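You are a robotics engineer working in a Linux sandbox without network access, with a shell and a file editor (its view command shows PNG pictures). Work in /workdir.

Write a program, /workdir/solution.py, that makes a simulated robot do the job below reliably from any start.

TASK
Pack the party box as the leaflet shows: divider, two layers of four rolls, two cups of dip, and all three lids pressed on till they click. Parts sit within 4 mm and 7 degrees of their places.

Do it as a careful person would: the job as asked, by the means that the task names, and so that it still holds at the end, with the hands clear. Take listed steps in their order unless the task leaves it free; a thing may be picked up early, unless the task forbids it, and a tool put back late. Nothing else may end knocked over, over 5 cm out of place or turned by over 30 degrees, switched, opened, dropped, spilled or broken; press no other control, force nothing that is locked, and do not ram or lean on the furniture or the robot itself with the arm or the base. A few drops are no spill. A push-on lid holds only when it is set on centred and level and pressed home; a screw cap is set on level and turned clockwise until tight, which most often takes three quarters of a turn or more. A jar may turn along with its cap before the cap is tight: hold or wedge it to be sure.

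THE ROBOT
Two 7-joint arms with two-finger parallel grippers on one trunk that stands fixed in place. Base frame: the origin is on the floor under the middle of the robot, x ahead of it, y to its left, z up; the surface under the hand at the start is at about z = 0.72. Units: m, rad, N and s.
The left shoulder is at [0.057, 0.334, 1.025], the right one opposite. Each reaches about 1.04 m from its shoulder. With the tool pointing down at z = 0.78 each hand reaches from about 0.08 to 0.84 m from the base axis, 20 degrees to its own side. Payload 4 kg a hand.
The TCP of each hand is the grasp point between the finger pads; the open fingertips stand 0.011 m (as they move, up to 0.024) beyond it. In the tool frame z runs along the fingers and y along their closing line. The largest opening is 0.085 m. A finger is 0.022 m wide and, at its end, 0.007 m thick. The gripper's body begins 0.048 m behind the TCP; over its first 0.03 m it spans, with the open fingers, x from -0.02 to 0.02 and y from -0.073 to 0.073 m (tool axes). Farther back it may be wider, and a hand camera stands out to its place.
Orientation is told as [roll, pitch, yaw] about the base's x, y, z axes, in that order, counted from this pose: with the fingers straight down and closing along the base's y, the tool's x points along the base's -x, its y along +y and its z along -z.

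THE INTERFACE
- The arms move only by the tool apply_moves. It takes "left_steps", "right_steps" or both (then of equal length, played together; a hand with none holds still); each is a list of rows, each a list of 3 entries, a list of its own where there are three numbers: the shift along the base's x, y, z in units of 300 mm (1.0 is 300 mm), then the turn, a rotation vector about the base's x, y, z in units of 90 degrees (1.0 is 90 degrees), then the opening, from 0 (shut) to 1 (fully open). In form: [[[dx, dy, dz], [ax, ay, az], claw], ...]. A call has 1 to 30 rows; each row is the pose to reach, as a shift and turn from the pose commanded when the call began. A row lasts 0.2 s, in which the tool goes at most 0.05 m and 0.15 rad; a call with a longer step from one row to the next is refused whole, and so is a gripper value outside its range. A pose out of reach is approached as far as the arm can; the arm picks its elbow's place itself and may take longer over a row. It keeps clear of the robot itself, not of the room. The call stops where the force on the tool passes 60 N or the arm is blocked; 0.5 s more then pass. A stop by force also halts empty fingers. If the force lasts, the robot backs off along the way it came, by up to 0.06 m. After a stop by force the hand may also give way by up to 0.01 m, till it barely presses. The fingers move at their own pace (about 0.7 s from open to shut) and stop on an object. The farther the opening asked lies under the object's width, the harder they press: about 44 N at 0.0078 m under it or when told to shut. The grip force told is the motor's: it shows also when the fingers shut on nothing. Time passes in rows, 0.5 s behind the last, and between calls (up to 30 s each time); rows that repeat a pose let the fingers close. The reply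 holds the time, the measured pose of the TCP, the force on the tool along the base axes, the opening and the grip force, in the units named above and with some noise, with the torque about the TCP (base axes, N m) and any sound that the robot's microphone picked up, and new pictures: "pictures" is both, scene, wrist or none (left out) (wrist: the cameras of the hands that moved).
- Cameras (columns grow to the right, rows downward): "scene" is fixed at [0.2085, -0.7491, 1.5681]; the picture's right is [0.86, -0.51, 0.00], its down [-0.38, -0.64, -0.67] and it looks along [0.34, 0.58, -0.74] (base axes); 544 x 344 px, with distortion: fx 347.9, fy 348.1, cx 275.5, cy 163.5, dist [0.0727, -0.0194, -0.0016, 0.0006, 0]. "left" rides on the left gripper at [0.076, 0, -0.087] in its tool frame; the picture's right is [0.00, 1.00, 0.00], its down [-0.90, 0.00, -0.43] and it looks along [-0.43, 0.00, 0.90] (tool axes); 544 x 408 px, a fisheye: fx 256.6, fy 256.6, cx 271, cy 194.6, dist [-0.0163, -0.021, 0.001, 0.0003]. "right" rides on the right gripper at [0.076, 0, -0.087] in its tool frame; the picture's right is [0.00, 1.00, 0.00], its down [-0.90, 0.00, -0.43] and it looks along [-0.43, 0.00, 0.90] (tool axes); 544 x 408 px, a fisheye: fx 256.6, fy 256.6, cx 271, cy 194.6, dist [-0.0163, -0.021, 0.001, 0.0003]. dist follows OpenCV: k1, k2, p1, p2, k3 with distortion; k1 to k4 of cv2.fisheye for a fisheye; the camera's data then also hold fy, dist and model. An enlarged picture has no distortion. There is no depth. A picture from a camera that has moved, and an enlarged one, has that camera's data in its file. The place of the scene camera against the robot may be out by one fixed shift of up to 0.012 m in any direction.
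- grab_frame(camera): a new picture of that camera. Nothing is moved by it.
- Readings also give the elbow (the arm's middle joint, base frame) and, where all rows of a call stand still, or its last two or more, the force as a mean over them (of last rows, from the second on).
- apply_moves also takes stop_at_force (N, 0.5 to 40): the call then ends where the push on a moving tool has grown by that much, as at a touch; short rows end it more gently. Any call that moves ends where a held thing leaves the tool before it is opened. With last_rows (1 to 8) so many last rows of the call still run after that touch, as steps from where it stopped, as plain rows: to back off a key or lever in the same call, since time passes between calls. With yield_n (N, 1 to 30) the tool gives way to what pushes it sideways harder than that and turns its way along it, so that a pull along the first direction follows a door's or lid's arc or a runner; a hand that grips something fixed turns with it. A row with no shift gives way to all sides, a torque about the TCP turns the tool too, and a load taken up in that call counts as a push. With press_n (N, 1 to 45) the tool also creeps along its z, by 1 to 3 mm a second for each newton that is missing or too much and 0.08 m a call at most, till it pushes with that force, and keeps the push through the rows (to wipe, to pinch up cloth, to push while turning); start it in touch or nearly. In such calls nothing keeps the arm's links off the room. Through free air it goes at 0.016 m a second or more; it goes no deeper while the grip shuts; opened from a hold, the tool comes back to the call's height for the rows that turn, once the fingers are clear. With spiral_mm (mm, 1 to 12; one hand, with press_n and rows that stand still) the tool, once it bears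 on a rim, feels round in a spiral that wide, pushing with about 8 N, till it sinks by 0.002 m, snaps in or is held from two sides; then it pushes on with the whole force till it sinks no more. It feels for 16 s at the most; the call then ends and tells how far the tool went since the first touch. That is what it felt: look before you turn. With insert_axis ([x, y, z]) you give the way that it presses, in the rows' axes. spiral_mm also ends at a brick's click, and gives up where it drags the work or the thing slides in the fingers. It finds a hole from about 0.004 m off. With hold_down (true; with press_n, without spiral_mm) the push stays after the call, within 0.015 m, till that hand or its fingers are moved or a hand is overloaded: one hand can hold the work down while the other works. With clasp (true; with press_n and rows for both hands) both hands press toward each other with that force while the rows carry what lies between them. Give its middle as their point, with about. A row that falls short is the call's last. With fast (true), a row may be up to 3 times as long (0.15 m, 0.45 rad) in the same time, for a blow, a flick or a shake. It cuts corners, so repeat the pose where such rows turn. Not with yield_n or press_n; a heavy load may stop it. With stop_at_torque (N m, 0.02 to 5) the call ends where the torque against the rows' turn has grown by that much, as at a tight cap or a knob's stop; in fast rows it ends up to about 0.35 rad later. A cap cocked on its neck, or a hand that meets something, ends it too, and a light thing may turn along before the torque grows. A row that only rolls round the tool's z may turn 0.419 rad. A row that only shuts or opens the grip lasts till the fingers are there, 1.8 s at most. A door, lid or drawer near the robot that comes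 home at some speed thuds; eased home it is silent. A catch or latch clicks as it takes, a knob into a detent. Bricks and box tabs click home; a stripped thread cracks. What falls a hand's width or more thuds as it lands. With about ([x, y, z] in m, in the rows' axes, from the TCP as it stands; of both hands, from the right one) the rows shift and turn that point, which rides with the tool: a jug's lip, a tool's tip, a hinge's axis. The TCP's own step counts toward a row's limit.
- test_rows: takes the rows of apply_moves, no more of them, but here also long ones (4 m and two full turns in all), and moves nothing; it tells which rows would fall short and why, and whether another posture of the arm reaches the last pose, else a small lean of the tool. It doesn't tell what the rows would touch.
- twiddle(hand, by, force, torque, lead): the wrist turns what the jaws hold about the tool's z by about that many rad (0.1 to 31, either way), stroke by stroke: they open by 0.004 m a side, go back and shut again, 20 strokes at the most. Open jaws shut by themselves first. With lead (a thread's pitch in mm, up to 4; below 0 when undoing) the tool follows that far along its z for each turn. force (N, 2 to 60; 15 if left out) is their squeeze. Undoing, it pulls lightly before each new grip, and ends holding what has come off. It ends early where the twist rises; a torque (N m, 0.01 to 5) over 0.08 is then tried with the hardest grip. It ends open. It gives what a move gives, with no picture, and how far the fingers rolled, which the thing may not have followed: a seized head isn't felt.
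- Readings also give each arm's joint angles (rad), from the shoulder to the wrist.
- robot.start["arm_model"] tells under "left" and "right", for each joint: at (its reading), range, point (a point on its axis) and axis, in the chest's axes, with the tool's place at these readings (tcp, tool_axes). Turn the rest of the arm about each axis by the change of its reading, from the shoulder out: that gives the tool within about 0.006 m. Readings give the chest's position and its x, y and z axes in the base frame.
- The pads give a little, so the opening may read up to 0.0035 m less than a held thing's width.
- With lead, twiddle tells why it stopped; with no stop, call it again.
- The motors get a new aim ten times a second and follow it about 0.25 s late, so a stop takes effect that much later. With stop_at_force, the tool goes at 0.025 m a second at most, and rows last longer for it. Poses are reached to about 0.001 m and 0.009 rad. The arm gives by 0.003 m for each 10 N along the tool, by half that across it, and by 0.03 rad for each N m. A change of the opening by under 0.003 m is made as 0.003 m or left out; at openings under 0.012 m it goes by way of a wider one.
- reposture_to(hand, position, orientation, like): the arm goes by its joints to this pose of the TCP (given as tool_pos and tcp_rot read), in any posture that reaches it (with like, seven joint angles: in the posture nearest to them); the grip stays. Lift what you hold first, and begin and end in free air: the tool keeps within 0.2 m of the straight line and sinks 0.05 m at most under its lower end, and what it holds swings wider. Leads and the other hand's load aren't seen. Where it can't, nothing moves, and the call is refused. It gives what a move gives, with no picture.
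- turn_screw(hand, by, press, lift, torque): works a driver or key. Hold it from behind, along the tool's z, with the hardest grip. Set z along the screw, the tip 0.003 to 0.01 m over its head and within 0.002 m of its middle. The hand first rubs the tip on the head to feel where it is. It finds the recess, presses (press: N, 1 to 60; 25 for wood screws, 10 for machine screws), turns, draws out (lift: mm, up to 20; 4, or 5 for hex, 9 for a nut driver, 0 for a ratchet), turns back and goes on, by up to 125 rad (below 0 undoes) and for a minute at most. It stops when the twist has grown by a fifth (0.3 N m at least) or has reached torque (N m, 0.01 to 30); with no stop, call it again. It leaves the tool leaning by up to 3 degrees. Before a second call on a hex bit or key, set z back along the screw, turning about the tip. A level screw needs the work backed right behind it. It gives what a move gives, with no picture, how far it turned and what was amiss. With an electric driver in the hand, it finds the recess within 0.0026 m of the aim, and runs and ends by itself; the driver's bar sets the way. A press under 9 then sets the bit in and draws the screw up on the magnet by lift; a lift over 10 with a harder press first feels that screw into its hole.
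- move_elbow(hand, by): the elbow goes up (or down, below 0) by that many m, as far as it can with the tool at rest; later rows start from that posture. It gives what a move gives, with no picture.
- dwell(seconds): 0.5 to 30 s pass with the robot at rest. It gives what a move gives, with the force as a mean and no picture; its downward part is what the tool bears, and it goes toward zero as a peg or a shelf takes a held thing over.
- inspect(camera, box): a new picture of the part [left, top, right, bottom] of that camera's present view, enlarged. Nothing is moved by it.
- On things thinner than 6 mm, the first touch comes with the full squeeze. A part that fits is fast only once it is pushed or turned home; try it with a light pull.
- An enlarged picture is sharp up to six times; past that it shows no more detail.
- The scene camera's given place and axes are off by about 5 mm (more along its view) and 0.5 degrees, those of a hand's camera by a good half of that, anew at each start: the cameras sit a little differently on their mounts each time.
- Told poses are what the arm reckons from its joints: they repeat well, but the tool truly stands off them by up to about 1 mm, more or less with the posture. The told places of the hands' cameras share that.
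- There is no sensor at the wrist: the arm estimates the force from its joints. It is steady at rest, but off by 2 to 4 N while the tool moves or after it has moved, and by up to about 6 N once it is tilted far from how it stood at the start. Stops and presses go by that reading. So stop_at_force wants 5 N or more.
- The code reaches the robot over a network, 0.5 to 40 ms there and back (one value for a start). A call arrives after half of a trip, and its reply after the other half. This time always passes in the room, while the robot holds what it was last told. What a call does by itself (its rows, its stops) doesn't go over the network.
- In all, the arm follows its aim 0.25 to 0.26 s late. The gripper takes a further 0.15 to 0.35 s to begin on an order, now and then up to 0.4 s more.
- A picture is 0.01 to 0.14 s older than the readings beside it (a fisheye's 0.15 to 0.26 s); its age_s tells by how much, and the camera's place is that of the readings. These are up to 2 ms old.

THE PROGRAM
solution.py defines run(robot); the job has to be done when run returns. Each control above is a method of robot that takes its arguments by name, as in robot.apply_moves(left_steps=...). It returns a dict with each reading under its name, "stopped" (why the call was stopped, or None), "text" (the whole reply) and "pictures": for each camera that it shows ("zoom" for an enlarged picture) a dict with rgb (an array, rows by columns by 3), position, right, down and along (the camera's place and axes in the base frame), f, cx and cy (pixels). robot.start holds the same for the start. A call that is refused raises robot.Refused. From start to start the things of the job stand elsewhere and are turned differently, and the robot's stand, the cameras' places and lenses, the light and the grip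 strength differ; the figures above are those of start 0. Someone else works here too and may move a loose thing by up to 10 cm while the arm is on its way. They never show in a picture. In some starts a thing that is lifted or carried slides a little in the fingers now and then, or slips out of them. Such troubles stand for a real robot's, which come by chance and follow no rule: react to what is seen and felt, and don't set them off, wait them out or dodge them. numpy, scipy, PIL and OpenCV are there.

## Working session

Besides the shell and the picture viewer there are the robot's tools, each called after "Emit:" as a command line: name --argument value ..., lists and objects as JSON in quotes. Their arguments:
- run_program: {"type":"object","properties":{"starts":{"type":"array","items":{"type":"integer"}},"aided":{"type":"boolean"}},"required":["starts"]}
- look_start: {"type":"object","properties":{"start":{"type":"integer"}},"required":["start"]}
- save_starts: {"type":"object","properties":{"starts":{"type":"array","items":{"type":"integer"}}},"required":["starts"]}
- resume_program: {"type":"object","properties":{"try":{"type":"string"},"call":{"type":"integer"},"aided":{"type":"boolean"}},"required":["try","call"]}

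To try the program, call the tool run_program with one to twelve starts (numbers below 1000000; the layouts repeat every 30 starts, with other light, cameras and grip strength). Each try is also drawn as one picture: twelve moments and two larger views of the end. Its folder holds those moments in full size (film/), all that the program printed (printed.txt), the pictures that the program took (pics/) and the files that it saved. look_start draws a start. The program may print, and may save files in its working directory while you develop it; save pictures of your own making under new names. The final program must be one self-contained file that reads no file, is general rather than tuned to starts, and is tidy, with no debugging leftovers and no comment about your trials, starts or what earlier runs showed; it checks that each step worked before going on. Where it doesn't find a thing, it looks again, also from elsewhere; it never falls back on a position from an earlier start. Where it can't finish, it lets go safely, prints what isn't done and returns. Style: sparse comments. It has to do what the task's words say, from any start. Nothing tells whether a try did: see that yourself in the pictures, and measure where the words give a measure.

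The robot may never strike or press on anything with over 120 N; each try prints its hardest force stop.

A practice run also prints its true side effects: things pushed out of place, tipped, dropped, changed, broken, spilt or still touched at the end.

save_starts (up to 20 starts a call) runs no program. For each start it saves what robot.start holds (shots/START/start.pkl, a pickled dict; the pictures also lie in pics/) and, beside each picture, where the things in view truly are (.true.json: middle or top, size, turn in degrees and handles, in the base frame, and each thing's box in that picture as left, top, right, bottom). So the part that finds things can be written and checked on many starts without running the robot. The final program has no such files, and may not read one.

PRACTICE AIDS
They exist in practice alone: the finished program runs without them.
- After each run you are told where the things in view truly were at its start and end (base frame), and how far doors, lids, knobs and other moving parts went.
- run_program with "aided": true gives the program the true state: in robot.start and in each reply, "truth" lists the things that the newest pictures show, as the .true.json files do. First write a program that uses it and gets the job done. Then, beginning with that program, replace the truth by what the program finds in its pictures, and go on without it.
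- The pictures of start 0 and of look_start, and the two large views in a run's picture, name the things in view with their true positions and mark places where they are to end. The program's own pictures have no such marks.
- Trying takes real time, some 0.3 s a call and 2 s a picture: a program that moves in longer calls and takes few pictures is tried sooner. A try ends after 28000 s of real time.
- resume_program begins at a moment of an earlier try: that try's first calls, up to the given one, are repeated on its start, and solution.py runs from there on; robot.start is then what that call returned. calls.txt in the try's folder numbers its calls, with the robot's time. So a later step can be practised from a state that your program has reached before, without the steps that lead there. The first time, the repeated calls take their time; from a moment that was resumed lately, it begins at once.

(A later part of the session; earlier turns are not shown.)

```bash
cd /workdir; cat dev/src/4job.py
```

```text
LINER_AT = 35 * MM
FLUTES = (-15.5 * MM, 15.5 * MM, -46.5 * MM, 46.5 * MM)
CUPS_AT = (-68.5 * MM, 29.7 * MM)
SEATED = 4.2 * MM


def around(point, radius):
    return point + radius * np.array([X, -X, Y, -Y])


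def fingertips(point, r, opening):
    """The pose of a hand, turned by r, whose fingertips are over this point and reach down to it."""
    return point + r.apply(Z) * tips(opening) + abs(r.apply(X)[2]) * 11 * MM * Z, r


def resting(shape, at, yaw=0.0):
    return Pose(level(at, FLOOR + shape.height), yaw)


def roll_fits(view, place):
    starts = [place.moved(place.rot.apply(X) * x * MM) for x in (0, -8, 8)]
    return [fit([view], Roll, start, 'xya', (4, 2.5, 1.5, 1)) for start in starts]


class Packer:
    def __init__(self, robot):
        self.arms = Arm(robot, 'right'), Arm(robot, 'left')
        self.box, self.rim = None, Box
        self.overview, self.sightings = [], {}
        self.empty, self.coaxed = list(FLUTES), []

    clicks = property(lambda self: sum(arm.clicks for arm in self.arms))

    # Finding things

    def use(self, arm):
        if arm is not self.arm:
            self.arm.park()
            self.arm = arm

    def spot(self, u, v, z, turn=0.0):
        """A place in the box, with a yaw that suits the hand."""
        return Pose(level(self.box([u, v, 0]), z), handy(self.box.yaw + turn))

    def middle(self):
        return self.box.at if self.box else np.array([0.47, -0.2, TABLE])

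    def is_loose(self, shape, pose):
        return shape is Box or (np.abs(self.box.local(pose.at)[:2]) > (0.11, 0.07)).any()

    def survey(self, points):
        self.sightings = {}
        self.overview = [(self.arm.look(level(p, TABLE), 0.44, ahead=0.09, tilt=15 * DEG), p) for p in points]

    def sighted(self, shape):
        if shape not in self.sightings:
            self.sightings[shape] = kept = []
            for view, point in self.overview:
                for pose in detect(view, shape, resting(shape, point).at, 0.3, 16):
                    if self.is_loose(shape, pose) and all(apart(pose.at, other.at) > shape.spacing for other in kept):
                        kept.append(pose)
            kept.sort(key=lambda pose: -pose.score)
            kept[:] = [pose for pose in kept if pose.score > kept[0].score - 0.25]
            log('sighted', shape.name, len(kept), kept)
        return self.sightings[shape]

    def facing(self, shape, pose):
        """The hand's yaw and lead for a look. A box lid in the hand is held so that it frames the box."""
        if self.arm.load is BoxLid:
            return handy(pose.yaw), CAMERA[0]
        return handy(pose.yaw + np.pi / 2) if shape in (Box, BoxLid) else np.pi, 0.03

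    def examine(self, shape, guess):
        """Looks closely at a thing and follows it if it was moved. Gives its pose and the picture."""
        height = 0.19
        for _ in range(5):
            view = self.arm.look(guess.at, height, *self.facing(shape, guess))
            pose = fit([view], shape, guess, shape.free, (6, 3, 1.5, 1))
            if not shape.is_at(view, pose) or pose.score < 0.9:
                found = detect(view, shape, guess.at, 0.17, guesses=[pose])
                found = [p for p in found if self.is_loose(shape, p) or not self.is_loose(shape, guess)]
                found = [p for p in found if p.merit > 0.5 * found[0].merit]
                log('search', shape.name, height, pose, found)
                pose = min(found, key=lambda p: apart(p.at, guess.at), default=None)
            if pose is None:
                if height > 0.2:
                    break
                height = 0.34
                continue
            pose = Pose(pose.at, guess.yaw + wrap(pose.yaw - guess.yaw))
            if height < 0.2 and apart(pose.at, guess.at) < 30 * MM:
                return pose, view
            guess, height = pose, 0.19
        return None, None

    def find(self, shape, choose=lambda sightings: sightings[0]):
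        sweeps = ([(0, 0)] if shape is Box else [(0, -0.28), (0, 0.3)], [(0.1, -0.4), (0.1, 0), (0.1, 0.4)],
                  [(-0.12, 0.4), (-0.12, 0), (-0.12, -0.4)], None)
        for sweep in sweeps:
            while self.sighted(shape):
                guess = choose(self.sighted(shape))
                self.sighted(shape).remove(guess)
                pose, view = self.examine(shape, guess)
                if pose:
                    return pose, view
            if sweep:
                self.survey([self.middle() + (x, y, 0) for x, y in sweep])
        raise Trouble(f'no {shape.name} to be found')

    def see_box(self):
        pose, view = self.examine(Box, self.box)
        if pose is None:
            self.overview, self.sightings = [], {}
            pose, view = self.find(Box)
        log('box', pose, apart(pose.at, self.box.at) / MM) if apart(pose.at, self.box.at) > 3 * MM else None
        guess = Pose(level(pose.at, RIM), self.box.yaw + wrap(pose.yaw - self.box.yaw))
        self.box = fit([view], Box, guess, 'xya', (1.5, 1))
        return view

    def calibrate(self, arm):
        """Finds the box and, from seeing it in several ways, how the camera sits on the hand."""
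        self.use(arm)
        self.sightings = {Box: [self.box] if self.box else []}
        stands = (180, 0.3, 0), (110, 0.22, 0), (180, 0.2, 0.1), (180, 0.2, -0.1), (250, 0.22, 0), (180, 0.16, 0)
        for x, y in ((0, 0), (0.1, 0.1), (0, 0), (0, -0.25), (0, 0.3), (-0.1, 0), (0, 0)):
            for guess in self.sighted(Box)[:1]:
                views = [arm.look(guess.at, height, yaw * DEG, side=side) for yaw, height, side in stands]
                box = fit(views, Box, Pose(level(guess.at, RIM), guess.yaw), 'xya', (7, 5, 3, 1.5, 0.8), arm.mount)
                scores = [fit([view], Box, box, 'z', (1,)).score for view in views]
                log('mount', arm.side, np.round(arm.mount[:3] / MM, 1), np.round(arm.mount[3:] / DEG, 2), box, np.round(scores, 2))
                if min(scores) > 0.6 and (np.abs(arm.mount) < MOUNT_PLAY).all():
                    ways = [Pose(box.at, box.yaw + turn) for turn in (0, np.pi)]
                    log('ribs', [[round(Box.ribbed(view, way)) for view in views] for way in ways])
                    self.box = max(ways, key=lambda way: sum(Box.ribbed(view, way) for view in views))
                    return
                arm.mount[:] = 0
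            self.survey([self.middle() + (x, y, 0)])
        raise Trouble('the box cannot be seen clearly')

    def prepare(self):
        right, left = self.arms
        left.posture(*PARKS['left'])
        right.posture(np.array([0.42, -0.25, 1.06]), turned(np.pi))
        self.calibrate(right)
        self.calibrate(left)
        self.use(right)
        self.overview, self.sightings = [], {}

    def still_there(self, view):
        box = fit([view], self.rim, self.box, 'xya', (2.5, 1.2, 0.8))
        log('  box', np.round(self.box.local(box.at)[:2] / MM, 2), round((box.yaw - self.box.yaw) / DEG, 2), round(box.score, 2)) if box.score < 0.7 or apart(box.at, self.box.at) > MM else None
        if box.score < 0.45 or apart(box.at, self.box.at) > 2.5 * MM:
            return False
        self.box = box
        return True

    def visit(self, approach):
        """Goes to a pose by the box, anew if the box was moved meanwhile. Gives the picture from there."""
        for _ in range(4):
            view = approach()
            if self.still_there(view):
                return view
            self.see_box()
        raise Trouble('the box does not stay in its place')

    # Handling things

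    def roomy_yaw(self, shape, pose, view):
        """The way to take a round thing for which the fingers come down on the plainest ground."""
        spots = np.array([(x * MM, s * (shape.radius + y * MM), -shape.depth)
                          for s in (-1, 1) for x in range(-12, 13, 3) for y in range(4, 19, 2)])

        def cost(yaw):
            way = Pose(pose.at, yaw)
            tones = np.log(view.sample(view.rgb.sum(-1), way(spots)) + 30).reshape(2, -1)
            return np.ptp(tones, axis=1).sum() + 10 * abs(self.arm.pitch([way])) + 0.1 * abs(yaw - np.pi)
        return min(np.arange(90, 271, 15) * DEG, key=cost)

    def fetch(self, shape, goal):
        """Finds a part, with the arm that best reaches both it and its goal."""
        def choose(sightings):
            def effort(choice):
                arm, pose = choice
                strain = arm.strain([p.moved(0.03 * Z) for p in (pose, goal)], margin=0.02)
                return strain + 0.005 * (arm is not self.arm) + 0.01 * apart(pose.at, goal.at) - 0.1 * pose.score
            arm, pose = min(((arm, pose) for arm in self.arms for pose in sightings), key=effort)
            self.use(arm)
            return pose
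        return self.find(shape, choose)

    def close_on(self, shape):
        """Tells whether the jaws have closed on the part."""
        arm = self.arm
        for opening in shape.openings[1:]:
            arm.grip(opening * MM)
        if shape is Roll:
            # The jaws end a little wider with each grip, then much narrower: only that grip holds a roll.
            before = 0
            for _ in range(10):
                arm.grip(24 * MM)
                arm.grip(19.9 * MM)
                if arm.width < max(before - 0.25 * MM, 19.65 * MM):
                    break
                before = arm.width
            log('grip', arm.width, arm.squeeze)
            return 18 * MM < arm.width < 20.35 * MM
        log('grip', arm.width, arm.squeeze)
        return abs(arm.width - shape.width) < max(2 * MM, 0.07 * shape.width) and arm.squeeze > 4

    def pick(self, shape, pose, first, goal):
        """Picks up a part that was seen in the `first` picture."""
        arm = self.arm
        pose = Pose(pose.at, handy(pose.yaw) if 'a' in shape.free else self.roomy_yaw(shape, pose, first))
        pitch = Rot.from_rotvec(arm.pitch([pose.moved(0.03 * Z), goal.moved(0.04 * Z)]) * Y)
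        arm.source, arm.opening = pose, shape.openings[0] * MM
        above = (shape.depth + 25 * MM) * Z

        p, r = fingertips(pose.at - shape.depth * Z, pose.rot * pitch, shape.width)
        arm.travel(p + above, r, hold=3)
        view = arm.view()
        top = fit([first, view], shape, pose, shape.free + 'z', (4, 2, 1.2)).at[2]
        log('  top', round((top - FLOOR - shape.height) / MM, 1))
        top = min((FLOOR + shape.height, TABLE + shape.height, top), key=lambda z: abs(z - top) + 3 * MM * (z == top))
        near = fit([view], shape, Pose(level(pose.at, top), pose.yaw), shape.free, (3, 1.5, 1))
        log('near', shape.name, near, np.round((near.at - pose.at) / MM, 1), 'pitch', round(pitch.as_rotvec()[1] / DEG))
        if apart(near.at, pose.at) > 4 * MM or not confirmed(view, shape, near):
            raise Slip

        arm.source = pose = near
        p, r = fingertips(pose.at - shape.depth * Z, pose.rot * pitch, shape.width)
        arm.go(p + above - 5 * MM * Z, r)
        if arm.go(p, r, step=0.005, stop_at_force=7):
            log('  pick stopped', round((arm.pos[2] - p[2]) / MM, 1))
            if arm.pos[2] > p[2] + 0.7 * shape.depth:
                raise Slip
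            # A finger may stand on a tray's edge, and pass it with the jaws narrower.
            arm.shift(3 * MM * Z)
            arm.grip(shape.openings[1] * MM)
            if arm.go(p, r, step=0.002, stop_at_force=7):
                log('  pick stopped again', round((arm.pos[2] - p[2]) / MM, 1))
                p[2] = max(p[2], arm.pos[2] + MM)
        arm.settle(p, r, 0.8 * MM)
        held = self.close_on(shape)
        if not held and shape is Roll:
            # It may lie against a tray's edge, which was then between the jaws.
            arm.grip(shape.openings[0] * MM)
            arm.settle(p + 6.5 * MM * Z, r, 0.8 * MM)
            held = self.close_on(shape)
        if not held:
            raise Slip
        arm.load = shape
        arm.hold(pose if shape.width > 15 * MM else Pose.of(pose.at, arm.rot * pitch.inv()))
        self.rise()

    def regard(self, view, zoom=False):
        """Measures how the load sits in the hand."""
        arm, expected = self.arm, self.arm.carried()
        shape = IN_HAND.get(arm.load, arm.load)
        pose = max((fit([view], shape, expected, shape.loose, reaches) for reaches in ((1, 0.6), (3, 2, 1.2, 0.8))),
                   key=lambda p: p.score)
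        sinks = 'z' in shape.loose
        if pose.score < (0.75 if sinks else 0.55):
            starts = [expected.moved(expected.rot.apply([x, 0, z]) * MM) for x in (-6, 0, 6) for z in {0, -5 * sinks}]
            poses = [fit([view], shape, start, shape.loose, (4, 2, 1.2, 0.8)) for start in starts]
            pose = max([pose] + poses, key=lambda p: p.score - 10 * np.linalg.norm(p.at - expected.at))
        if pose.score < 0.45:
            log('not in hand', pose)
            raise Slip
        if zoom:
            view = arm.zoom(view, around(pose.at - shape.height / 2 * Z, shape.size + 6 * MM))
            pose = fit([view], shape, pose, shape.loose, (1, 0.6, 0.4))
        log('held', shape.name, np.round(expected.local(pose.at) / MM, 1), np.round((expected.rot.inv() * pose.rot).as_rotvec() / DEG, 1), round(pose.score, 2)) if pose.score < 0.75 or np.linalg.norm(expected.local(pose.at)) > 1.5 * MM else None
        arm.hold(pose)
        return view

    def hover(self, goal, z, turn=0.0):
        """The load over its goal, with its bottom at this height."""
        return Pose(level(goal.at, z + self.arm.load.height), goal.yaw + turn)

    def over(self, goal, z):
        """The load over its goal, with the fingertips at this height."""
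        p, r = self.arm.hand_for(goal)
        lowest = min((p + r.apply([x, 0, -tips(self.arm.width)]))[2] for x in (-11 * MM, 11 * MM))
        return goal.moved((z - lowest) * Z)

    def bring(self, aim, gap=5 * MM):
        """Carries the load over its place, a gap above the rim."""
        def approach():
            arm.travel(*arm.hand_for(self.hover(aim(), RIM + gap)), hold=3)
            return arm.view()

        arm = self.arm
        if arm.load is not Roll:
            self.regard(self.see_box())
        return self.visit(approach)

    def home_in(self, goal, within):
        arm = self.arm
        p, r = arm.hand_for(goal)
        arm.settle(p, r, within, r.inv().apply(goal.at - arm.load.height * Z - p))

    def lower(self, goal, within=2.5 * MM):
        """Lowers the load until it stands on something. Tells whether that is at its goal."""
        arm = self.arm
        arm.shift((goal.at[2] - 1.5 * MM - arm.carried().at[2]) * Z, step=0.003, stop_at_force=8)
        log('lowered', round((arm.carried().at[2] - goal.at[2]) / MM, 1), arm.read('wrist_force'), bool(arm.reply['stopped']))
        return arm.carried().at[2] < goal.at[2] + within

    def rise(self):
        self.arm.go(level(self.arm.pos, self.arm.clear()), step=0.02)

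    def release(self, opening):
< truncated lines 316-445 >
...f enter(np.array([(0, 0)] + ends[i:i + 5]) * MM):
                    return self.release(15 * MM)
                self.rise()
            self.start_over()

        self.attempt(Divider, aim, slide_in, lambda: self.stray(Divider, aim, 'xya'))

    def liner_spot(self, layer):
        return self.spot(LINER_AT, 0, FLOOR + layer * Liner.height, np.pi / 2)

    def flute(self, layer, u):
        return self.spot(LINER_AT + u, 0, FLOOR + layer * Liner.height - 14 * MM, np.pi / 2)

    def liner(self, layer):
        def aim():
            return self.liner_spot(layer)

        def set_in():
            for _ in range(3):
                self.regard(self.bring(aim))
                self.home_in(self.hover(aim(), RIM + 3 * MM), 0.5 * MM)
                if self.lower(aim(), 3.5 * MM):
                    return self.release(15 * MM)
                self.rise()
            self.start_over()

        self.attempt(Liner, aim, set_in, lambda: self.stray(Liner, aim, 'xyzarp'))
        self.empty = list(FLUTES)

    def coax(self, roll, goal):
        """Nudges a roll toward its place, by one end if it lies askew, and more firmly if it stayed put before."""
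        repeats = min(sum(np.linalg.norm(roll.at - at) < 1.2 * MM for at in self.coaxed), 2)
        self.coaxed.append(roll.at)
        askew = wrap(roll.yaw - goal.yaw)
        roll = Pose(roll.at, goal.yaw + askew)
        points = np.outer((-25 * MM, 25 * MM) if abs(askew) > 5 * DEG else (0,), X)
        point = max(points, key=lambda point: apart(roll(point), goal(point)))
        along, across, _ = point - goal.local(roll(point))
        riding = abs(across) > 7 * MM
        # Pushed across, it rolls and so lags behind the finger.
        across += (4 + repeats) * MM * np.sign(across) * (abs(across) > 2.1 * MM)
        crest = roll(point) + (Roll.height + 4 * MM * riding) * Z
        self.nudge(crest, goal.rot.apply([along, across, 0]), goal.yaw, (2.8 + 0.6 * repeats) * MM)

    def roll(self, layer):
        top = FLOOR + layer * Liner.height

        def flute(u):
            return self.flute(layer, u)

        def aim():
            return flute(self.empty[0])

        def lay():
            """The fingers do not fit in a flute, and they need room from the divider and the wall."""
            arm = self.arm
            self.regard(self.bring(aim))
            room = (26 if layer == 1 else 19.5) * MM
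            u = np.clip(LINER_AT + self.empty[0], Box.slot + 1.5 * MM + room, 100.5 * MM - room)
            rebound = layer * MM * (len(self.empty) == len(FLUTES))
            goal = self.over(self.spot(u, -rebound, top, np.pi / 2), top + (1 + layer * 0.7) * MM)
            self.home_in(Pose(level(goal.at, arm.carried().at[2]), goal.yaw), 0.8 * MM)
            arm.go(*arm.hand_for(goal), step=0.005, stop_at_force=7)
            log('  lay', np.round(self.box.local(arm.carried().at) / MM, 1))
            self.release(24 * MM)

        def newest(view):
            """The roll in the box that is not one of those laid before."""
            def is_new(roll):
                laid = [flute(u) for u in FLUTES if u not in self.empty]
                ray = roll.at - view.eye
                behind = view.eye + ray * (aim().at[2] - view.eye[2]) / ray[2]
                old = any(apart(behind, p.at) < 10 * MM and abs(wrap(roll.yaw - p.yaw)) < 12 * DEG for p in laid)
                return Roll.is_at(view, roll) and not old

            rolls = list(filter(is_new, roll_fits(view, aim())))
            if not rolls:
                planes = [level(flute(0).at, top + z) for z in (-10 * MM, 10 * MM)]
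                guesses = [guess for plane in planes for guess in search(view, Roll, plane, 0.08, 10)]
                rolls = list(filter(is_new, (fit([view], Roll, guess, 'xyza', (5, 3, 1.5, 1)) for guess in guesses)))
            return max(rolls, key=lambda roll: roll.score, default=None)

        def bed():
            for _ in range(7):
                view = self.see_box()
                roll = newest(view)
                if roll is None:
                    raise Missing('a roll is not in its flute')
                log('CHECK', 'roll', np.round(self.box.local(roll.at) / MM, 1), round(wrap(roll.yaw - aim().yaw) / DEG, 1), round(roll.score, 2))
                self.empty.sort(key=lambda u: apart(flute(u).at, roll.at))
                goal = aim()
                askew = abs(wrap(roll.yaw - goal.yaw))
                if askew > 20 * DEG or abs(goal.local(roll.at)[1]) > 17 * MM or roll.at[2] > top:
                    return roll, view
                if roll.at[2] != goal.at[2]:
                    roll = fit([view], Roll, Pose(level(roll.at, goal.at[2]), roll.yaw), 'xya', (3, 1.5, 1))
                if apart(roll.at, goal.at) < 5 * MM and askew < 6 * DEG:
                    self.empty = sorted(self.empty[1:], key=abs)
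                    return None
                self.coax(roll, goal)
            raise Trouble('a roll does not lie in its flute')

        self.attempt(Roll, aim, lay, bed)

    def see_layer(self, layer):
        """The rolls of a full layer, and how far their liner has been dragged along."""
        def from_above():
            spot = self.liner_spot(layer)
            return self.arm.look(spot.at, 0.17, spot.yaw, ahead=0.0)

        for look in (self.see_box, lambda: self.visit(from_above)) * 2:
            view, spot = look(), self.liner_spot(layer)
            rolls = [max(roll_fits(view, self.flute(layer, u)), key=lambda roll: roll.score) for u in FLUTES]
            if all(Roll.is_at(view, roll) for roll in rolls):
                liner = fit([view], Liner, spot, 'xya', (4, 2.5, 1.5, 1))
                log('EVEN', np.round(self.box.rot.inv().apply(liner.at - spot.at)[:2] / MM, 1), round(liner.score, 2), *[f'{np.round(self.box.local(r.at)[:2] / MM - (35 + u / MM, 0), 1)}{r.score:.2f}' for r, u in zip(rolls, FLUTES)])
                for r in rolls: log('CHECK', 'roll', np.round(self.box.local(r.at) / MM, 1), 0, 'even')  #dev
                return rolls, (liner.at - spot.at) * (liner.score > 0.6)
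        raise Trouble('a roll is not to be seen in its flute')

    def even_out(self, layer):
        """Nudges whatever lies worst until the liner is in its place, and the rolls are in theirs in box and liner."""
        def miss(roll, goal):
            offsets = [apart(roll.at, goal.at + side * drift / 2) for side in (-1, 1)]
            return max(*offsets, abs(wrap(roll.yaw - goal.yaw)) * 0.5 * MM / DEG)

        for within in np.linspace(2.5, 4, 16) * MM:
            rolls, drift = self.see_layer(layer)
            goals = [self.flute(layer, u).moved(drift / 2) for u in FLUTES]
            worst = max(zip(rolls, goals), key=lambda pair: miss(*pair))
            if np.linalg.norm(drift) > within:
                spot = self.liner_spot(layer)
                self.nudge(spot.at + drift, -drift, spot.yaw, 2.5 * MM)
            elif miss(*worst) > within:
                self.coax(*worst)
            else:
                return
        raise Trouble('the rolls do not stay in their places')

    def cup_spot(self, side, above=0.0):
        return self.spot(CUPS_AT[0], side * CUPS_AT[1], FLOOR + Cup.height + above, np.pi / 2)

    def look_at_cup(self, side):
        return self.visit(lambda: self.arm.look(self.cup_spot(side).at, 0.15, self.cup_spot(side).yaw, ahead=0.0))

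    def see_cup(self, side):
        view, spot = self.look_at_cup(side), self.cup_spot(side)
        cup = fit([view], Cup, spot, 'xy', (6, 3, 1.5))
        if not Cup.is_at(view, cup):
            cup = min(detect(view, Cup, spot.at, 0.035), key=lambda p: apart(p.at, spot.at), default=None)
        if cup is None:
            raise Missing('a cup does not stand in its place')
        return fit([self.arm.zoom(view, around(cup.at, 0.036))], Cup, Pose(cup.at, spot.yaw), 'xy', (1.2, 0.6, 0.4))

    def see_lid(self, side):
        view, spot = self.look_at_cup(side), self.cup_spot(side, SEATED)
        rough = max((fit([view], FineLid, spot.moved(shift), 'xyz', (7, 4, 2)) for shift in around(0, 4 * MM)),
                    key=lambda lid: lid.score - 10 * abs(lid.at[2] - spot.at[2]))
        close = self.arm.zoom(view, around(spot.at, 0.044))
        starts = [Pose(level(rough.at, spot.at[2] + tilt * 25 * MM), spot.yaw, heading(spot.yaw + a) * tilt)
                  for tilt, count in ((0, 1), (8 * DEG, 6), (22 * DEG, 4))
                  for a in np.arange(count) * 2 * np.pi / count]
        lids = [fit([close], FineLid, start, 'xyzrp', (3, 2, 1.2, 0.6)) for start in starts]
        lid = max(lids, key=lambda lid: lid.score and np.exp(-(lid.misses / 0.4) ** 2).mean())
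        log('lid', np.round(self.box.local(lid.at) / MM + (0, 0, 22), 1), np.round(self.box.rot.inv().apply(lid.rot.apply(Z))[:2] / DEG, 1), round(lid.score, 2))
        if lid.score < 0.4 or Cup.tinted(close, spot):
            raise Missing('a lid does not lie on its cup')
        return lid

    def centre(self, side, see, within):
        """Slides a cup by the inner side of its rim or lid until it is in its place."""
        for tries_left in range(5, -1, -1):
            pose = see(side)
            miss = level(self.cup_spot(side).at - pose.at, 0)
            u, v, _ = np.abs(self.box.rot.inv().apply(miss))
            if u < 2.4 * MM and v < (within if tries_left > 1 else max(within, 2 * MM)):
                return
            if tries_left:
                self.nudge(pose.at - side * 14 * MM * self.box.rot.apply(Y), miss + 0.4 * MM * unit(miss))
        raise Trouble('a cup cannot be set in its place')

    def cup(self, side):
        def aim():
            return self.cup_spot(side)

        def stand():
            """The fingers do not fit beside it in the box, so they let go just over the rim."""
            arm = self.arm
            self.regard(self.bring(aim, 8 * MM), zoom=True)
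            goal = self.over(aim(), RIM + 1.2 * MM)
            self.home_in(Pose(level(goal.at, arm.carried().at[2]), goal.yaw), 0.6 * MM)
            if not arm.go(*arm.hand_for(goal), step=0.005, stop_at_force=8):
                self.home_in(goal, 0.4 * MM)
            log('release', np.round(self.box.local(arm.carried().at - Cup.height * arm.carried().rot.apply(Z)) / MM, 1), np.round(arm.carried().lean[:2] / DEG, 1))
            self.release(55 * MM)

        self.attempt(Cup, aim, stand, lambda: self.centre(side, self.see_cup, 1.3 * MM))

    def cup_lid(self, side):
        cup, clicks = self.cup_spot(side), self.clicks
        cup_in_box = self.box.local(cup.at)

        def approach():
            nonlocal cup
            cup = self.see_cup(side)
            self.arm.travel(*self.arm.hand_for(self.over(cup, RIM + 7.5 * MM)), hold=3)
            return self.arm.view()

        def set_on():
            self.regard(self.see_box(), zoom=True)
            self.regard(self.visit(approach), zoom=True)
            goal = self.over(cup, RIM + 1.5 * MM)
            self.arm.go(*self.arm.hand_for(goal), step=0.004, stop_at_force=8)
            self.home_in(goal, 0.2 * MM)
            cup_in_box[:] = self.box.local(cup.at)
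            self.release(60 * MM)

        def seat():
            for _ in range(12):
                lid = self.see_lid(side)
                miss = level(self.box(cup_in_box) - lid.at, 0)
                if lid.tilt < 2.5 * DEG and lid.at[2] < FLOOR + Cup.height + 6.5 * MM:
                    self.push(lid.at, lid.yaw)
                    if self.clicks > clicks:
                        return self.centre(side, self.see_lid, (1.3 if side < 0 else 2.4) * MM)
                elif 2.5 * DEG <= lid.tilt < 15 * DEG:
                    low = unit(level(lid.rot.apply(Z), 0))
                    self.nudge(lid(11.5 * MM * lid.rot.inv().apply(low)), -low * (np.linalg.norm(miss) + MM))
                else:
                    self.nudge(lid.at + 8 * MM * lid.tilt * Z, miss, depth=16 * MM * lid.tilt + 4 * MM)
            raise Trouble('a cup lid does not click')

        self.attempt(CupLid, lambda: self.cup_spot(side, SEATED), set_on, seat)

    def box_lid(self):
        clicks = self.clicks

        def aim():
            return self.spot(0, 0, RIM + BoxLid.home)

        def set_on():
            nonlocal clicks
            clicks = self.clicks
            for x, y in np.array([(0, 0), (0, 0), (0, 1), (0, -1), (1, 0), (-1, 0)]) * MM:
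                self.regard(self.bring(aim, 25 * MM))
                goal = self.hover(aim().moved(self.box.rot.apply([x, y, 0])), RIM + 3 * MM)
                self.arm.go(*self.arm.hand_for(goal), step=0.01)
                self.home_in(goal, 0.3 * MM)
                if self.lower(aim(), 3.5 * MM):
                    return self.release(30 * MM)
                self.rise()
            self.start_over()

        def press():
            for _ in range(4):
                lid, view = self.examine(BoxLid, aim())
                if lid is None:
                    raise Missing('the lid is not on the box')
                lid = fit([view], BoxLid, lid, 'xyzarp', (4, 2.5, 1.5, 1))
                log('CHECK', 'box lid', np.round(self.box.local(lid.at) / MM, 1), np.round(lid.lean / DEG, 1), round(lid.score, 2))
                if abs(lid.at[2] - aim().at[2]) > 3.5 * MM or lid.tilt > 2 * DEG:
                    break
                if self.clicks > clicks:
                    return None
                self.box, self.rim = Pose(level(lid.at, RIM), self.box.yaw + wrap(lid.yaw - self.box.yaw)), ShutBox
                self.push(aim().at, aim().yaw)
                self.rim = Box
            return lid, view

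        self.attempt(BoxLid, aim, set_on, press)

    def steps(self):
        yield 'finding the box', self.prepare, ()
        yield 'divider', self.divider, ()
        for layer in (1, 2):
            yield f'liner {layer}', self.liner, (layer,)
            for i in range(len(FLUTES)):
                yield f'roll {i + 1} of layer {layer}', self.roll, (layer,)
            yield f'evening out layer {layer}', self.even_out, (layer,)
        for i, side in enumerate((-1, 1)):
            yield f'cup {i + 1}', self.cup, (side,)
        for i, side in enumerate((-1, 1)):
            yield f'cup lid {i + 1}', self.cup_lid, (side,)
        yield 'box lid', self.box_lid, ()


def run(robot):
    packer = Packer(robot)
    steps = list(packer.steps())
    try:
        while steps:
            _, step, arguments = steps[0]
            if skip(steps[0][0]): steps.pop(0); continue  #dev
            log('==', steps[0][0], packer.arm.reply['clock'])
            step(*arguments)
            steps.pop(0)
        print('The box is packed and all three lids clicked.')
    except (Trouble, robot.Refused, ValueError) as trouble:
        print(f'Stopped: {trouble}. Not done:', ', '.join(name for name, _, _ in steps))
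    try:
        packer.put_back()
        packer.arm.park()
    except (Trouble, robot.Refused) as trouble:
        print(f'The arm could not be drawn back: {trouble}')
```

```bash
cd /workdir; sed -n 312,450p dev/src/4job.py
```

```text
    def rise(self):
        self.arm.go(level(self.arm.pos, self.arm.clear()), step=0.02)

    def release(self, opening):
        self.arm.let_go(opening)
        self.rise()

    def poise(self, point, yaw):
        """Holds the shut fingertips just over a point in the box. Tells whether the box has stayed."""
        arm = self.arm
        arm.opening = 0.0
        p, r = fingertips(point, turned(yaw) * Rot.from_rotvec(arm.pitch([Pose(point + tips(0) * Z, yaw)]) * Y), 0)
        arm.travel(p + 25 * MM * Z, r, hold=3)
        if not self.still_there(arm.view()):
            return False
        arm.go(p + 4 * MM * Z, r, step=0.01, stop_at_force=8)
        if not arm.reply['stopped']:
            arm.settle(p + 4 * MM * Z, r, 0.7 * MM)
        return True

    def nudge(self, point, way, yaw=None, depth=4 * MM):
        """Slides a thing by a light touch on its top."""
        arm = self.arm
        if self.poise(point, handy(np.arctan2(way[1], way[0]) + np.pi / 2) if yaw is None else yaw):
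            arm.shift(-(4 * MM + depth) * Z, step=0.0006, stop_at_force=6)
            log('  nudge', np.round(self.box.rot.inv().apply(way)[:2] / MM, 1), 'touch', round((arm.pos[2] - tips(0) - point[2]) / MM, 1), bool(arm.reply['stopped']), arm.read('wrist_force'))
            p0 = arm.pos  #dev
            arm.shift(way, step=0.0008)
            log('   went', np.round(self.box.rot.inv().apply(arm.pos - p0) / MM, 1), np.round(self.box.rot.inv().apply(arm.read('wrist_force')), 1))
        self.rise()

    def push(self, point, yaw):
        """Presses on a lid until it clicks, or as hard as any lid could need."""
        arm, clicks = self.arm, self.arm.clicks
        if self.poise(point, yaw):
            lowest = arm.pos[2] - 12 * MM
            while arm.clicks == clicks and arm.read('wrist_force')[2] < 51 and arm.pos[2] > lowest:
                if arm.shift(-2.5 * MM * Z, step=0.0013, hold=1):
                    break
            log('  push', round((arm.pos[2] - lowest) / MM - 8, 1), arm.read('wrist_force'), arm.clicks > clicks)
        self.rise()

    def attempt(self, shape, aim, place, secure):
        """Takes a part, places it and makes sure of it; again if it was moved away, slipped or went astray."""
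        astray = None
        for _ in range(7):
            try:
                pose, view = astray or self.fetch(shape, aim())
                self.pick(shape, pose, view, aim())
                place()
            except Slip:
                arm = self.arm
                log('SLIP', shape.name, arm.pos, bool(arm.load))
                print(f'The {shape.name}', 'slipped from the hand.' if arm.load else 'has to be taken anew.')
                last = arm.carried() if arm.load else arm.source
                self.release(max(arm.opening, shape.openings[1] * MM))
                if self.is_loose(shape, last):
                    astray, self.sightings[shape] = None, [resting(shape, last.at, last.yaw)]
                    continue
            try:
                astray = secure()
            except Missing:
                log('MISSING', shape.name)
                astray = self.fetch(shape, aim())
            if not astray:
                return
            print(f'The {shape.name} is not in its place and is taken anew.')
        raise Trouble(f'the {shape.name} could not be put in its place')

    def stray(self, shape, aim, free):
        """A part that does not sit in its place, with the picture of it."""
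        view, goal = self.see_box(), aim()
        pose = fit([view], shape, goal, free, (4, 2.5, 1.5, 1))
        log('CHECK', shape.name, np.round(self.box.local(pose.at) / MM, 1), np.round((goal.rot.inv() * pose.rot).as_rotvec() / DEG, 1), round(pose.score, 2))
        if pose.score < 0.5:
            raise Missing(f'the {shape.name} is not in its place')
        if apart(pose.at, goal.at) > 3.2 * MM or abs(pose.at[2] - goal.at[2]) > 3.2 * MM or pose.tilt > 3 * DEG:
            return pose, view
        return None

    def put_back(self):
        """Sets the load down where it was taken."""
        arm = self.arm
        try:
            if arm.load:
                opening = arm.load.openings[0] * MM
                arm.travel(*arm.hand_for(arm.source.moved(20 * MM * Z)))
                self.home_in(arm.source.moved(20 * MM * Z), 0.5 * MM)
                self.lower(arm.source.moved(1.5 * MM * Z))
                self.release(opening)
        except Slip:
            self.release(arm.opening + 8 * MM)

    def start_over(self):
        """A part that will not go in may sit badly in the fingers, so it is taken anew."""
        self.put_back()
        raise Slip

    # The leaflet's steps

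    def divider(self):
        def aim():
            return self.spot(Box.slot, 0, FLOOR + Divider.height, np.pi / 2)

        def enter(offsets):
            """Turned a little it passes the rim easily, and it centres the box as it is straightened."""
            arm, low = self.arm, RIM + Box.ribs + 7 * MM
            self.regard(self.bring(aim, 8 * MM))
            arm.go(*arm.hand_for(self.hover(aim(), RIM + 8 * MM, 20 * DEG)))
            if not self.lower(self.hover(aim(), low + 1.5 * MM, 20 * DEG)):
                return False
            arm.go(*arm.hand_for(self.hover(aim(), low)))
            for near, far in offsets:
                arm.wait(2)
                view = arm.view()
                if not self.still_there(view) or not self.still_there(self.regard(view, zoom=True)):
                    break
                goal = aim()
                lengthwise = goal.local(arm.carried().at)[0]
                goal = Pose(goal([lengthwise, (near + far) / 2, 0]), goal.yaw + (far - near) / 0.118)
                self.home_in(self.hover(goal, low), 0.25 * MM)
                stopped = arm.shift(-13 * MM * Z, step=0.0012, stop_at_force=6)
                log('  try', near / MM, far / MM, round(arm.carried().at[2]*1e3-54, 1), 'STOP' if stopped else 'in')
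                if not stopped and self.lower(goal, 12 * MM):
                    return True
                arm.shift((low + Divider.height - arm.carried().at[2]) * Z)
            return False

        def slide_in():
            """Feels for the slot, more widely with the end that the camera does not see."""
            ends = [(near, near + skew) for near in (0, 0.4, -0.4) for skew in (0, 0.5, -0.5, 1, -1, 1.5, -1.5)]
            ends.sort(key=lambda end: np.hypot(1.5 * end[0], end[1] - end[0]))
            for i in range(0, len(ends), 5):
                if enter(np.array([(0, 0)] + ends[i:i + 5]) * MM):
                    return self.release(15 * MM)
                self.rise()
            self.start_over()

        self.attempt(Divider, aim, slide_in, lambda: self.stray(Divider, aim, 'xya'))
```

```bash
cd /workdir; cat dev/src/1core.py
```

```text
"""Packs the party box in the leaflet's order, measuring everything with the hand cameras."""
import cv2
import numpy as np
from scipy.fft import fft2, ifft2
from scipy.ndimage import gaussian_filter, gaussian_filter1d, map_coordinates, maximum_filter
from scipy.optimize import least_squares
from scipy.spatial.transform import Rotation as Rot

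MM = 0.001
DEG = np.pi / 180
X, Y, Z = np.eye(3)

TABLE = 0.72
FLOOR = TABLE + 4 * MM
RIM = TABLE + 62 * MM

FULL = 85.3 * MM
WRIST = 0.309
NEAREST, REACH = 0.28, 0.72
CAMERA = np.array([0.076, 0, -0.087])
MOUNT_PLAY = np.r_[14 * MM, 14 * MM, 25 * MM, np.full(3, 2 * DEG)]
DOWN = Rot.from_euler('y', np.pi)


class Trouble(Exception):
    """The job cannot go on."""


class Missing(Trouble):
    """A part is not to be seen in the box."""


class Slip(Exception):
    """The part is no longer in the hand."""


def unit(v):
    return v / np.linalg.norm(v, axis=-1, keepdims=True)


def heading(angle):
    return np.array([np.cos(angle), np.sin(angle), 0])


def wrap(angle, period=np.pi):
    return (angle + period / 2) % period - period / 2


def level(point, z):
    return np.array([point[0], point[1], z])


def apart(a, b):
    return np.hypot(a[0] - b[0], a[1] - b[1])


def tips(opening):
    """How far the fingertips stand beyond the TCP."""
    return np.sqrt(0.0575 ** 2 - (0.037 - (FULL - opening) / 2) ** 2) - 0.033


def turned(yaw, lean=(0, 0, 0)):
    return Rot.from_rotvec(lean) * Rot.from_rotvec(yaw * Z)


def handy(yaw):
    """This yaw or its opposite, whichever keeps the hand's camera off the robot's side."""
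    return 160 * DEG + wrap(yaw - 160 * DEG)


class Pose:
    """Place of a thing: position, yaw, and a lean about the base's x and y."""

    def __init__(self, at, yaw=0.0, lean=(0.0, 0.0, 0.0)):
        self.at, self.yaw, self.lean = np.array(at, float), yaw, np.array(lean, float)
        self.score = self.shown = 0.0
        self.rot = turned(yaw, lean)
        self.tilt = np.linalg.norm(lean)

    merit = property(lambda self: self.score ** 2 * self.shown)

    @classmethod
    def of(cls, at, rot):
        up = rot.apply(Z)
        axis = np.cross(Z, up)
        lean = axis * np.arccos(np.clip(up[2], -1, 1)) / max(np.linalg.norm(axis), 1e-12)
        return cls(at, (Rot.from_rotvec(-lean) * rot).as_rotvec()[2], lean)

    def __call__(self, local):
        return self.at + self.rot.apply(local)

    def local(self, point):
        return self.rot.inv().apply(point - self.at)

    def moved(self, by):
        return Pose(self.at + by, self.yaw, self.lean)


class View:
    """A picture with its camera, corrected for the way the camera sits on its mount."""

    def __init__(self, picture, arm):
        self.picture = picture
        self.rgb = picture['rgb'].astype(np.float32)
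        u, _, vt = np.linalg.svd(np.array([picture['right'], picture['down'], picture['along']]).T)
        self.told_axes = u @ vt
        self.focal = np.array([picture['f'], picture.get('fy', picture['f'])])
        self.centre = np.array([picture['cx'], picture['cy']]) - 0.5
        self.fisheye = picture.get('model') == 'fisheye'
        self.hand, self.opening = Pose.of(arm.pos, arm.rot), arm.width
        self.load = arm.load and (arm.carried(), arm.load.bulk)
        self.mount(arm.mount)

    def mount(self, error):
        self.eye = self.picture['position'] + self.told_axes @ error[:3]
        self.axes = self.told_axes @ Rot.from_rotvec(error[3:]).as_matrix()

    def project(self, points):
        c = (points - self.eye) @ self.axes
        if not self.fisheye:
            return c[..., :2] / np.maximum(c[..., 2:], 1e-6) * self.focal + self.centre
        r = np.maximum(np.linalg.norm(c[..., :2], axis=-1, keepdims=True), 1e-9)
        t = np.arctan2(r, c[..., 2:])
        return c[..., :2] / r * t * np.polyval(np.r_[self.picture['dist'][::-1], 1], t * t) * self.focal + self.centre

    def pixel(self, points):
        return np.median(np.linalg.norm(points - self.eye, axis=-1)) / self.focal[0]

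    def hides(self, frame, blocks, points):
        eye, ray = frame.local(self.eye), (points - self.eye) @ frame.rot.as_matrix() + 1e-9
        hidden = False
        for low, high in blocks:
            a, b = (low - eye) / ray, (high - eye) / ray
            enter, leave = np.minimum(a, b).max(-1), np.maximum(a, b).min(-1)
            hidden = hidden | (enter < leave) & (0 < leave) & (leave < 0.97)
        return hidden

    def sees(self, points):
        """Whether points lie in the picture and not behind the hand or its load."""
        uv = self.project(points)
        rows, cols = self.rgb.shape[:2]
        ok = (uv > 3).all(-1) & (uv[..., 0] < cols - 4) & (uv[..., 1] < rows - 4)
        ok &= unit(points - self.eye) @ self.axes[:, 2] > np.cos(60 * DEG)
        w, t = self.opening / 2, -tips(self.opening)
        blocks = [((-0.038, -0.045, 0.06), (0.04, 0.045, 0.3)), ((-0.02, -0.075, 0.048), (0.02, 0.075, 0.08))]
        for s in (-1, 1):
            blocks += [((-0.0125, s * (w - 0.001), t - 0.001), (0.0125, s * (w + 0.015), t + 0.039)),
                       ((-0.02, s * min(w + 0.002, 0.02), t + 0.038), (0.02, s * (w + 0.036), 0.05))]
        ok &= ~self.hides(self.hand, blocks, points)
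        if self.load:
            ok &= ~self.hides(*self.load, points)
        return ok

    def sample(self, image, points):
        uv = self.project(points)
        return map_coordinates(image, [uv[..., 1], uv[..., 0]], order=1, mode='nearest')

    def colour(self, points):
        """The median shares of red, green and blue at these points."""
        rgb = np.stack([self.sample(self.rgb[..., i], points) for i in range(3)], -1)
        return np.median(rgb / (rgb.sum(-1, keepdims=True) + 15), 0)


PARKS = {side: (np.array([0.48, y, 1.28]), turned(np.pi, -40 * DEG * Y))
         for side, y in (('left', 0.36), ('right', -0.5))}


class Arm:
    def __init__(self, robot, side):
        self.robot, self.side, self.reply = robot, side, robot.start
        self.model = robot.start['arm_model'][side]
        self.chest = np.array(robot.start['chest position'])
        self.shoulder = self.chest + self.model['point'][1]
        self.mount = np.zeros(6)
        self.opening = FULL
        self.load = self.grasp = self.source = None
        self.clicks = 0

    def read(self, name):
        return np.array(self.reply[f'{self.side}_{name}'])

    pos = property(lambda self: self.read('tool_pos'))
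    rot = property(lambda self: Rot.from_euler('xyz', self.read('tcp_rot')))
    width = property(lambda self: float(self.read('gripper_width')))
    squeeze = property(lambda self: float(self.read('gripper_force')))

    def tool_at(self, joints):
        p, r = np.array(self.model['tcp']), Rot.from_matrix(np.array(self.model['tool_axes']).T)
        for i in range(6, -1, -1):
            turn = Rot.from_rotvec(np.array(self.model['axis'][i]) * (joints[i] - self.model['at'][i]))
            p, r = self.model['point'][i] + turn.apply(p - self.model['point'][i]), turn * r
        return p + self.chest, r * DOWN.inv()

    def stretch(self, p, r):
        return np.linalg.norm(p + WRIST * r.apply(Z) - self.shoulder)

    def strain(self, targets, pitch=0.0, margin=0.0):
        """By how much the worst of these poses is too far from the shoulder, or too near."""
        spans = [self.stretch(t.at, t.rot * Rot.from_rotvec(pitch * Y)) for t in targets]
        return max(max(spans) - REACH + margin, NEAREST + margin - min(spans), 0)

    def pitch(self, targets):
        """The least turn about the closing line with which the hand reaches all these poses."""
        return min(np.arange(-24, 25, 2) * DEG, key=lambda angle: 100 * self.strain(targets, angle) + abs(angle))

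    def posture(self, p, r):
        """Goes to a pose with the elbow up and the wrist in the middle of its range."""
        def miss(joints):
            a, b = self.tool_at(joints)
            return np.r_[a - p, 0.3 * (b * r.inv()).as_rotvec(), 0.002 * joints[2]]
        like = least_squares(miss, [0, 0.6, 0, 1.4, 0, 1.1, 0]).x
        self.raise_elbow()
        log('posture', self.side, self.read('joint angles'), self.read('elbow'))
        self.reply = self.robot.reposture_to(hand=self.side, position=[float(a) for a in p],
                                             orientation=r.as_euler('xyz').tolist(), like=like.tolist())
        log('posture', self.side, self.read('joint angles'), self.read('elbow'), np.round(like, 2), self.reply['stopped'])
        self.unhindered()

    def unhindered(self):
        if self.reply['stopped']:
            raise Trouble(f'the {self.side} arm was {self.reply["stopped"]}')

    def raise_elbow(self):
        """Keeps the elbow up, away from whatever stands beside the table."""
        axis = unit(self.pos + WRIST * self.rot.apply(Z) - self.shoulder)
        out = self.read('elbow') - self.shoulder
        out -= (out @ axis) * axis
        sag = np.linalg.norm(out) * np.hypot(*axis[:2]) - out[2]
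        if sag > 10 * MM:
            self.reply = self.robot.move_elbow(hand=self.side, by=float(sag))
            log('  elbow', self.side, round(sag / MM), self.read('joint angles'), self.reply['stopped'])

    def play(self, rows, **options):
        """Plays (shift, turn) rows; tells why they were stopped, if they were."""
        claw = float(np.clip(self.opening / FULL, 0, 1))
        steps = [[(np.asarray(d) / 0.3).tolist(), (np.asarray(t) / (np.pi / 2)).tolist(), claw] for d, t in rows]
        self.reply = self.robot.apply_moves(**{self.side + '_steps': steps}, **options)
        stopped = self.reply['stopped']
        self.clicks += any(word in str(self.reply.get('heard')) for word in ('snap', 'click'))
        log('HEARD', self.reply['heard']) if self.reply.get('heard') else None
        log('STOP', stopped[:110]) if stopped else None
        if stopped and self.load and 'left the tool' in stopped:
            raise Slip
        return stopped

    def shift(self, by, turn=(0, 0, 0), step=0.035, hold=0, **options):
        by, turn = np.asarray(by, float), np.asarray(turn, float)
        count = int(max(1, np.ceil(np.linalg.norm(by) / step), np.ceil(np.linalg.norm(turn) / 0.14)))
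        while count:
            part = min(count, 30 - hold)
            rows = [(by * (i + 1) / count, turn * (i + 1) / count) for i in range(part)]
            by, turn, count = by - rows[-1][0], turn - rows[-1][1], count - part
            stopped = self.play(rows + rows[-1:] * (0 if count else hold), **options)
            if stopped:
                return stopped
        return None

    def go(self, p, r=None, **options):
        if r is None:
            return self.shift(p - self.pos, **options)
        return self.shift(p - self.pos, (r * self.rot.inv()).as_rotvec(), **options)

    def travel(self, p, r, hold=0):
        """Moves in free air: up first, or down last."""
        if self.pos[2] < self.clear() - 3 * MM:
            self.free(level(self.pos, self.clear()), self.rot)
        self.raise_elbow()
        if p[2] < self.clear() - 3 * MM:
            self.free(level(p, self.clear()), r)
        self.free(p, r, hold)

    def free(self, p, r, hold=0):
        self.go(p, r, hold=hold)
        self.unhindered()
        log('SHORT', self.side, np.round((p - self.pos) / MM), round((r * self.rot.inv()).magnitude() / DEG), self.reply['text'][-200:]) if np.linalg.norm(p - self.pos) > 6 * MM or (r * self.rot.inv()).magnitude() > 3 * DEG else None

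    def clear(self):
        """The height of the TCP at which the hand and its load pass over everything."""
        below = self.pos[2] - self.carried().at[2] + self.load.height if self.load else 0
        return RIM + max(50 * MM, below + 14 * MM)

    def settle(self, p, r, within=0.5 * MM, pivot=(0, 0, 0)):
        """Homes in on a pose, judged at a pivot of the hand. Tiny steps are ignored by the arm unless it hops."""
        for _ in range(20):
            miss = p + r.apply(pivot) - self.pos - self.rot.apply(pivot)
            twist = (r * self.rot.inv()).as_rotvec()
            leaning = np.hypot(*twist[:2]) > 0.6 * DEG
            if np.hypot(*miss[:2]) < within and abs(miss[2]) < 0.7 * MM and abs(twist[2]) < within * 10 and not leaning:
                return
            step = miss * (1.0 if np.linalg.norm(miss) > MM else 0.4)
            turn = twist * (0.7 * leaning, 0.7 * leaning, 0.7)
            back = 0.8 * DEG * Z * (abs(twist[2]) >= within * 10)
            self.play([(step + 2 * MM * Z, turn - back), (step, turn)])

    def wait(self, rows=1, **options):
        return self.play([(np.zeros(3), np.zeros(3))] * rows, **options)

    def grip(self, opening):
        self.opening = opening
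        self.wait()

    def hold(self, pose):
        self.grasp = self.rot.inv().apply(pose.at - self.pos), self.rot.inv() * pose.rot

    def carried(self):
        return Pose.of(self.pos + self.rot.apply(self.grasp[0]), self.rot * self.grasp[1])

    def hand_for(self, goal):
        """The pose of the hand at which its load is at the goal."""
        r = goal.rot * self.grasp[1].inv()
        return goal.at - r.apply(self.grasp[0]), r

    def let_go(self, opening):
        self.load = None
        self.grip(opening)

    def park(self):
        self.travel(level(self.pos, max(self.pos[2], RIM + 0.15)), self.rot)
        self.travel(*PARKS[self.side])

    def look(self, point, height, yaw=np.pi, ahead=0.03, side=0.0, tilt=0.0):
        """A picture from above a point, leaning as far as the reach demands."""
        axis = np.cross(Z, unit(level(self.shoulder - point, 0)))
        for lean in np.arange(0, 46, 3) * DEG:
            r = Rot.from_rotvec(axis * lean) * turned(yaw, -tilt * Y)
            p = point + (r * DOWN).apply(np.array([ahead, side, -height]) - CAMERA)
            p[2] = max(p[2], self.clear() - 10 * MM + 0.05 * lean)
            if self.stretch(p, r) < REACH:
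                break
        self.travel(p, r, hold=4)
        return self.view()

    def view(self):
        return View(self.robot.grab_frame(camera=self.side)['pictures'][self.side], self)

    def zoom(self, wide, points):
        """An enlarged picture of these points, from the pose at which `wide` was taken."""
        uv = wide.project(points)
        middle, half = (uv.min(0) + uv.max(0)) / 2, max(np.ptp(uv, axis=0).max() / 2, 20)
        size = np.array(wide.rgb.shape[1::-1]) - 1
        box = np.r_[np.clip(middle - half, 0, size - 20), np.clip(middle + half, 20, size)]
        return View(self.robot.inspect(camera=self.side, box=[int(a) for a in box])['pictures']['zoom'], self)
```

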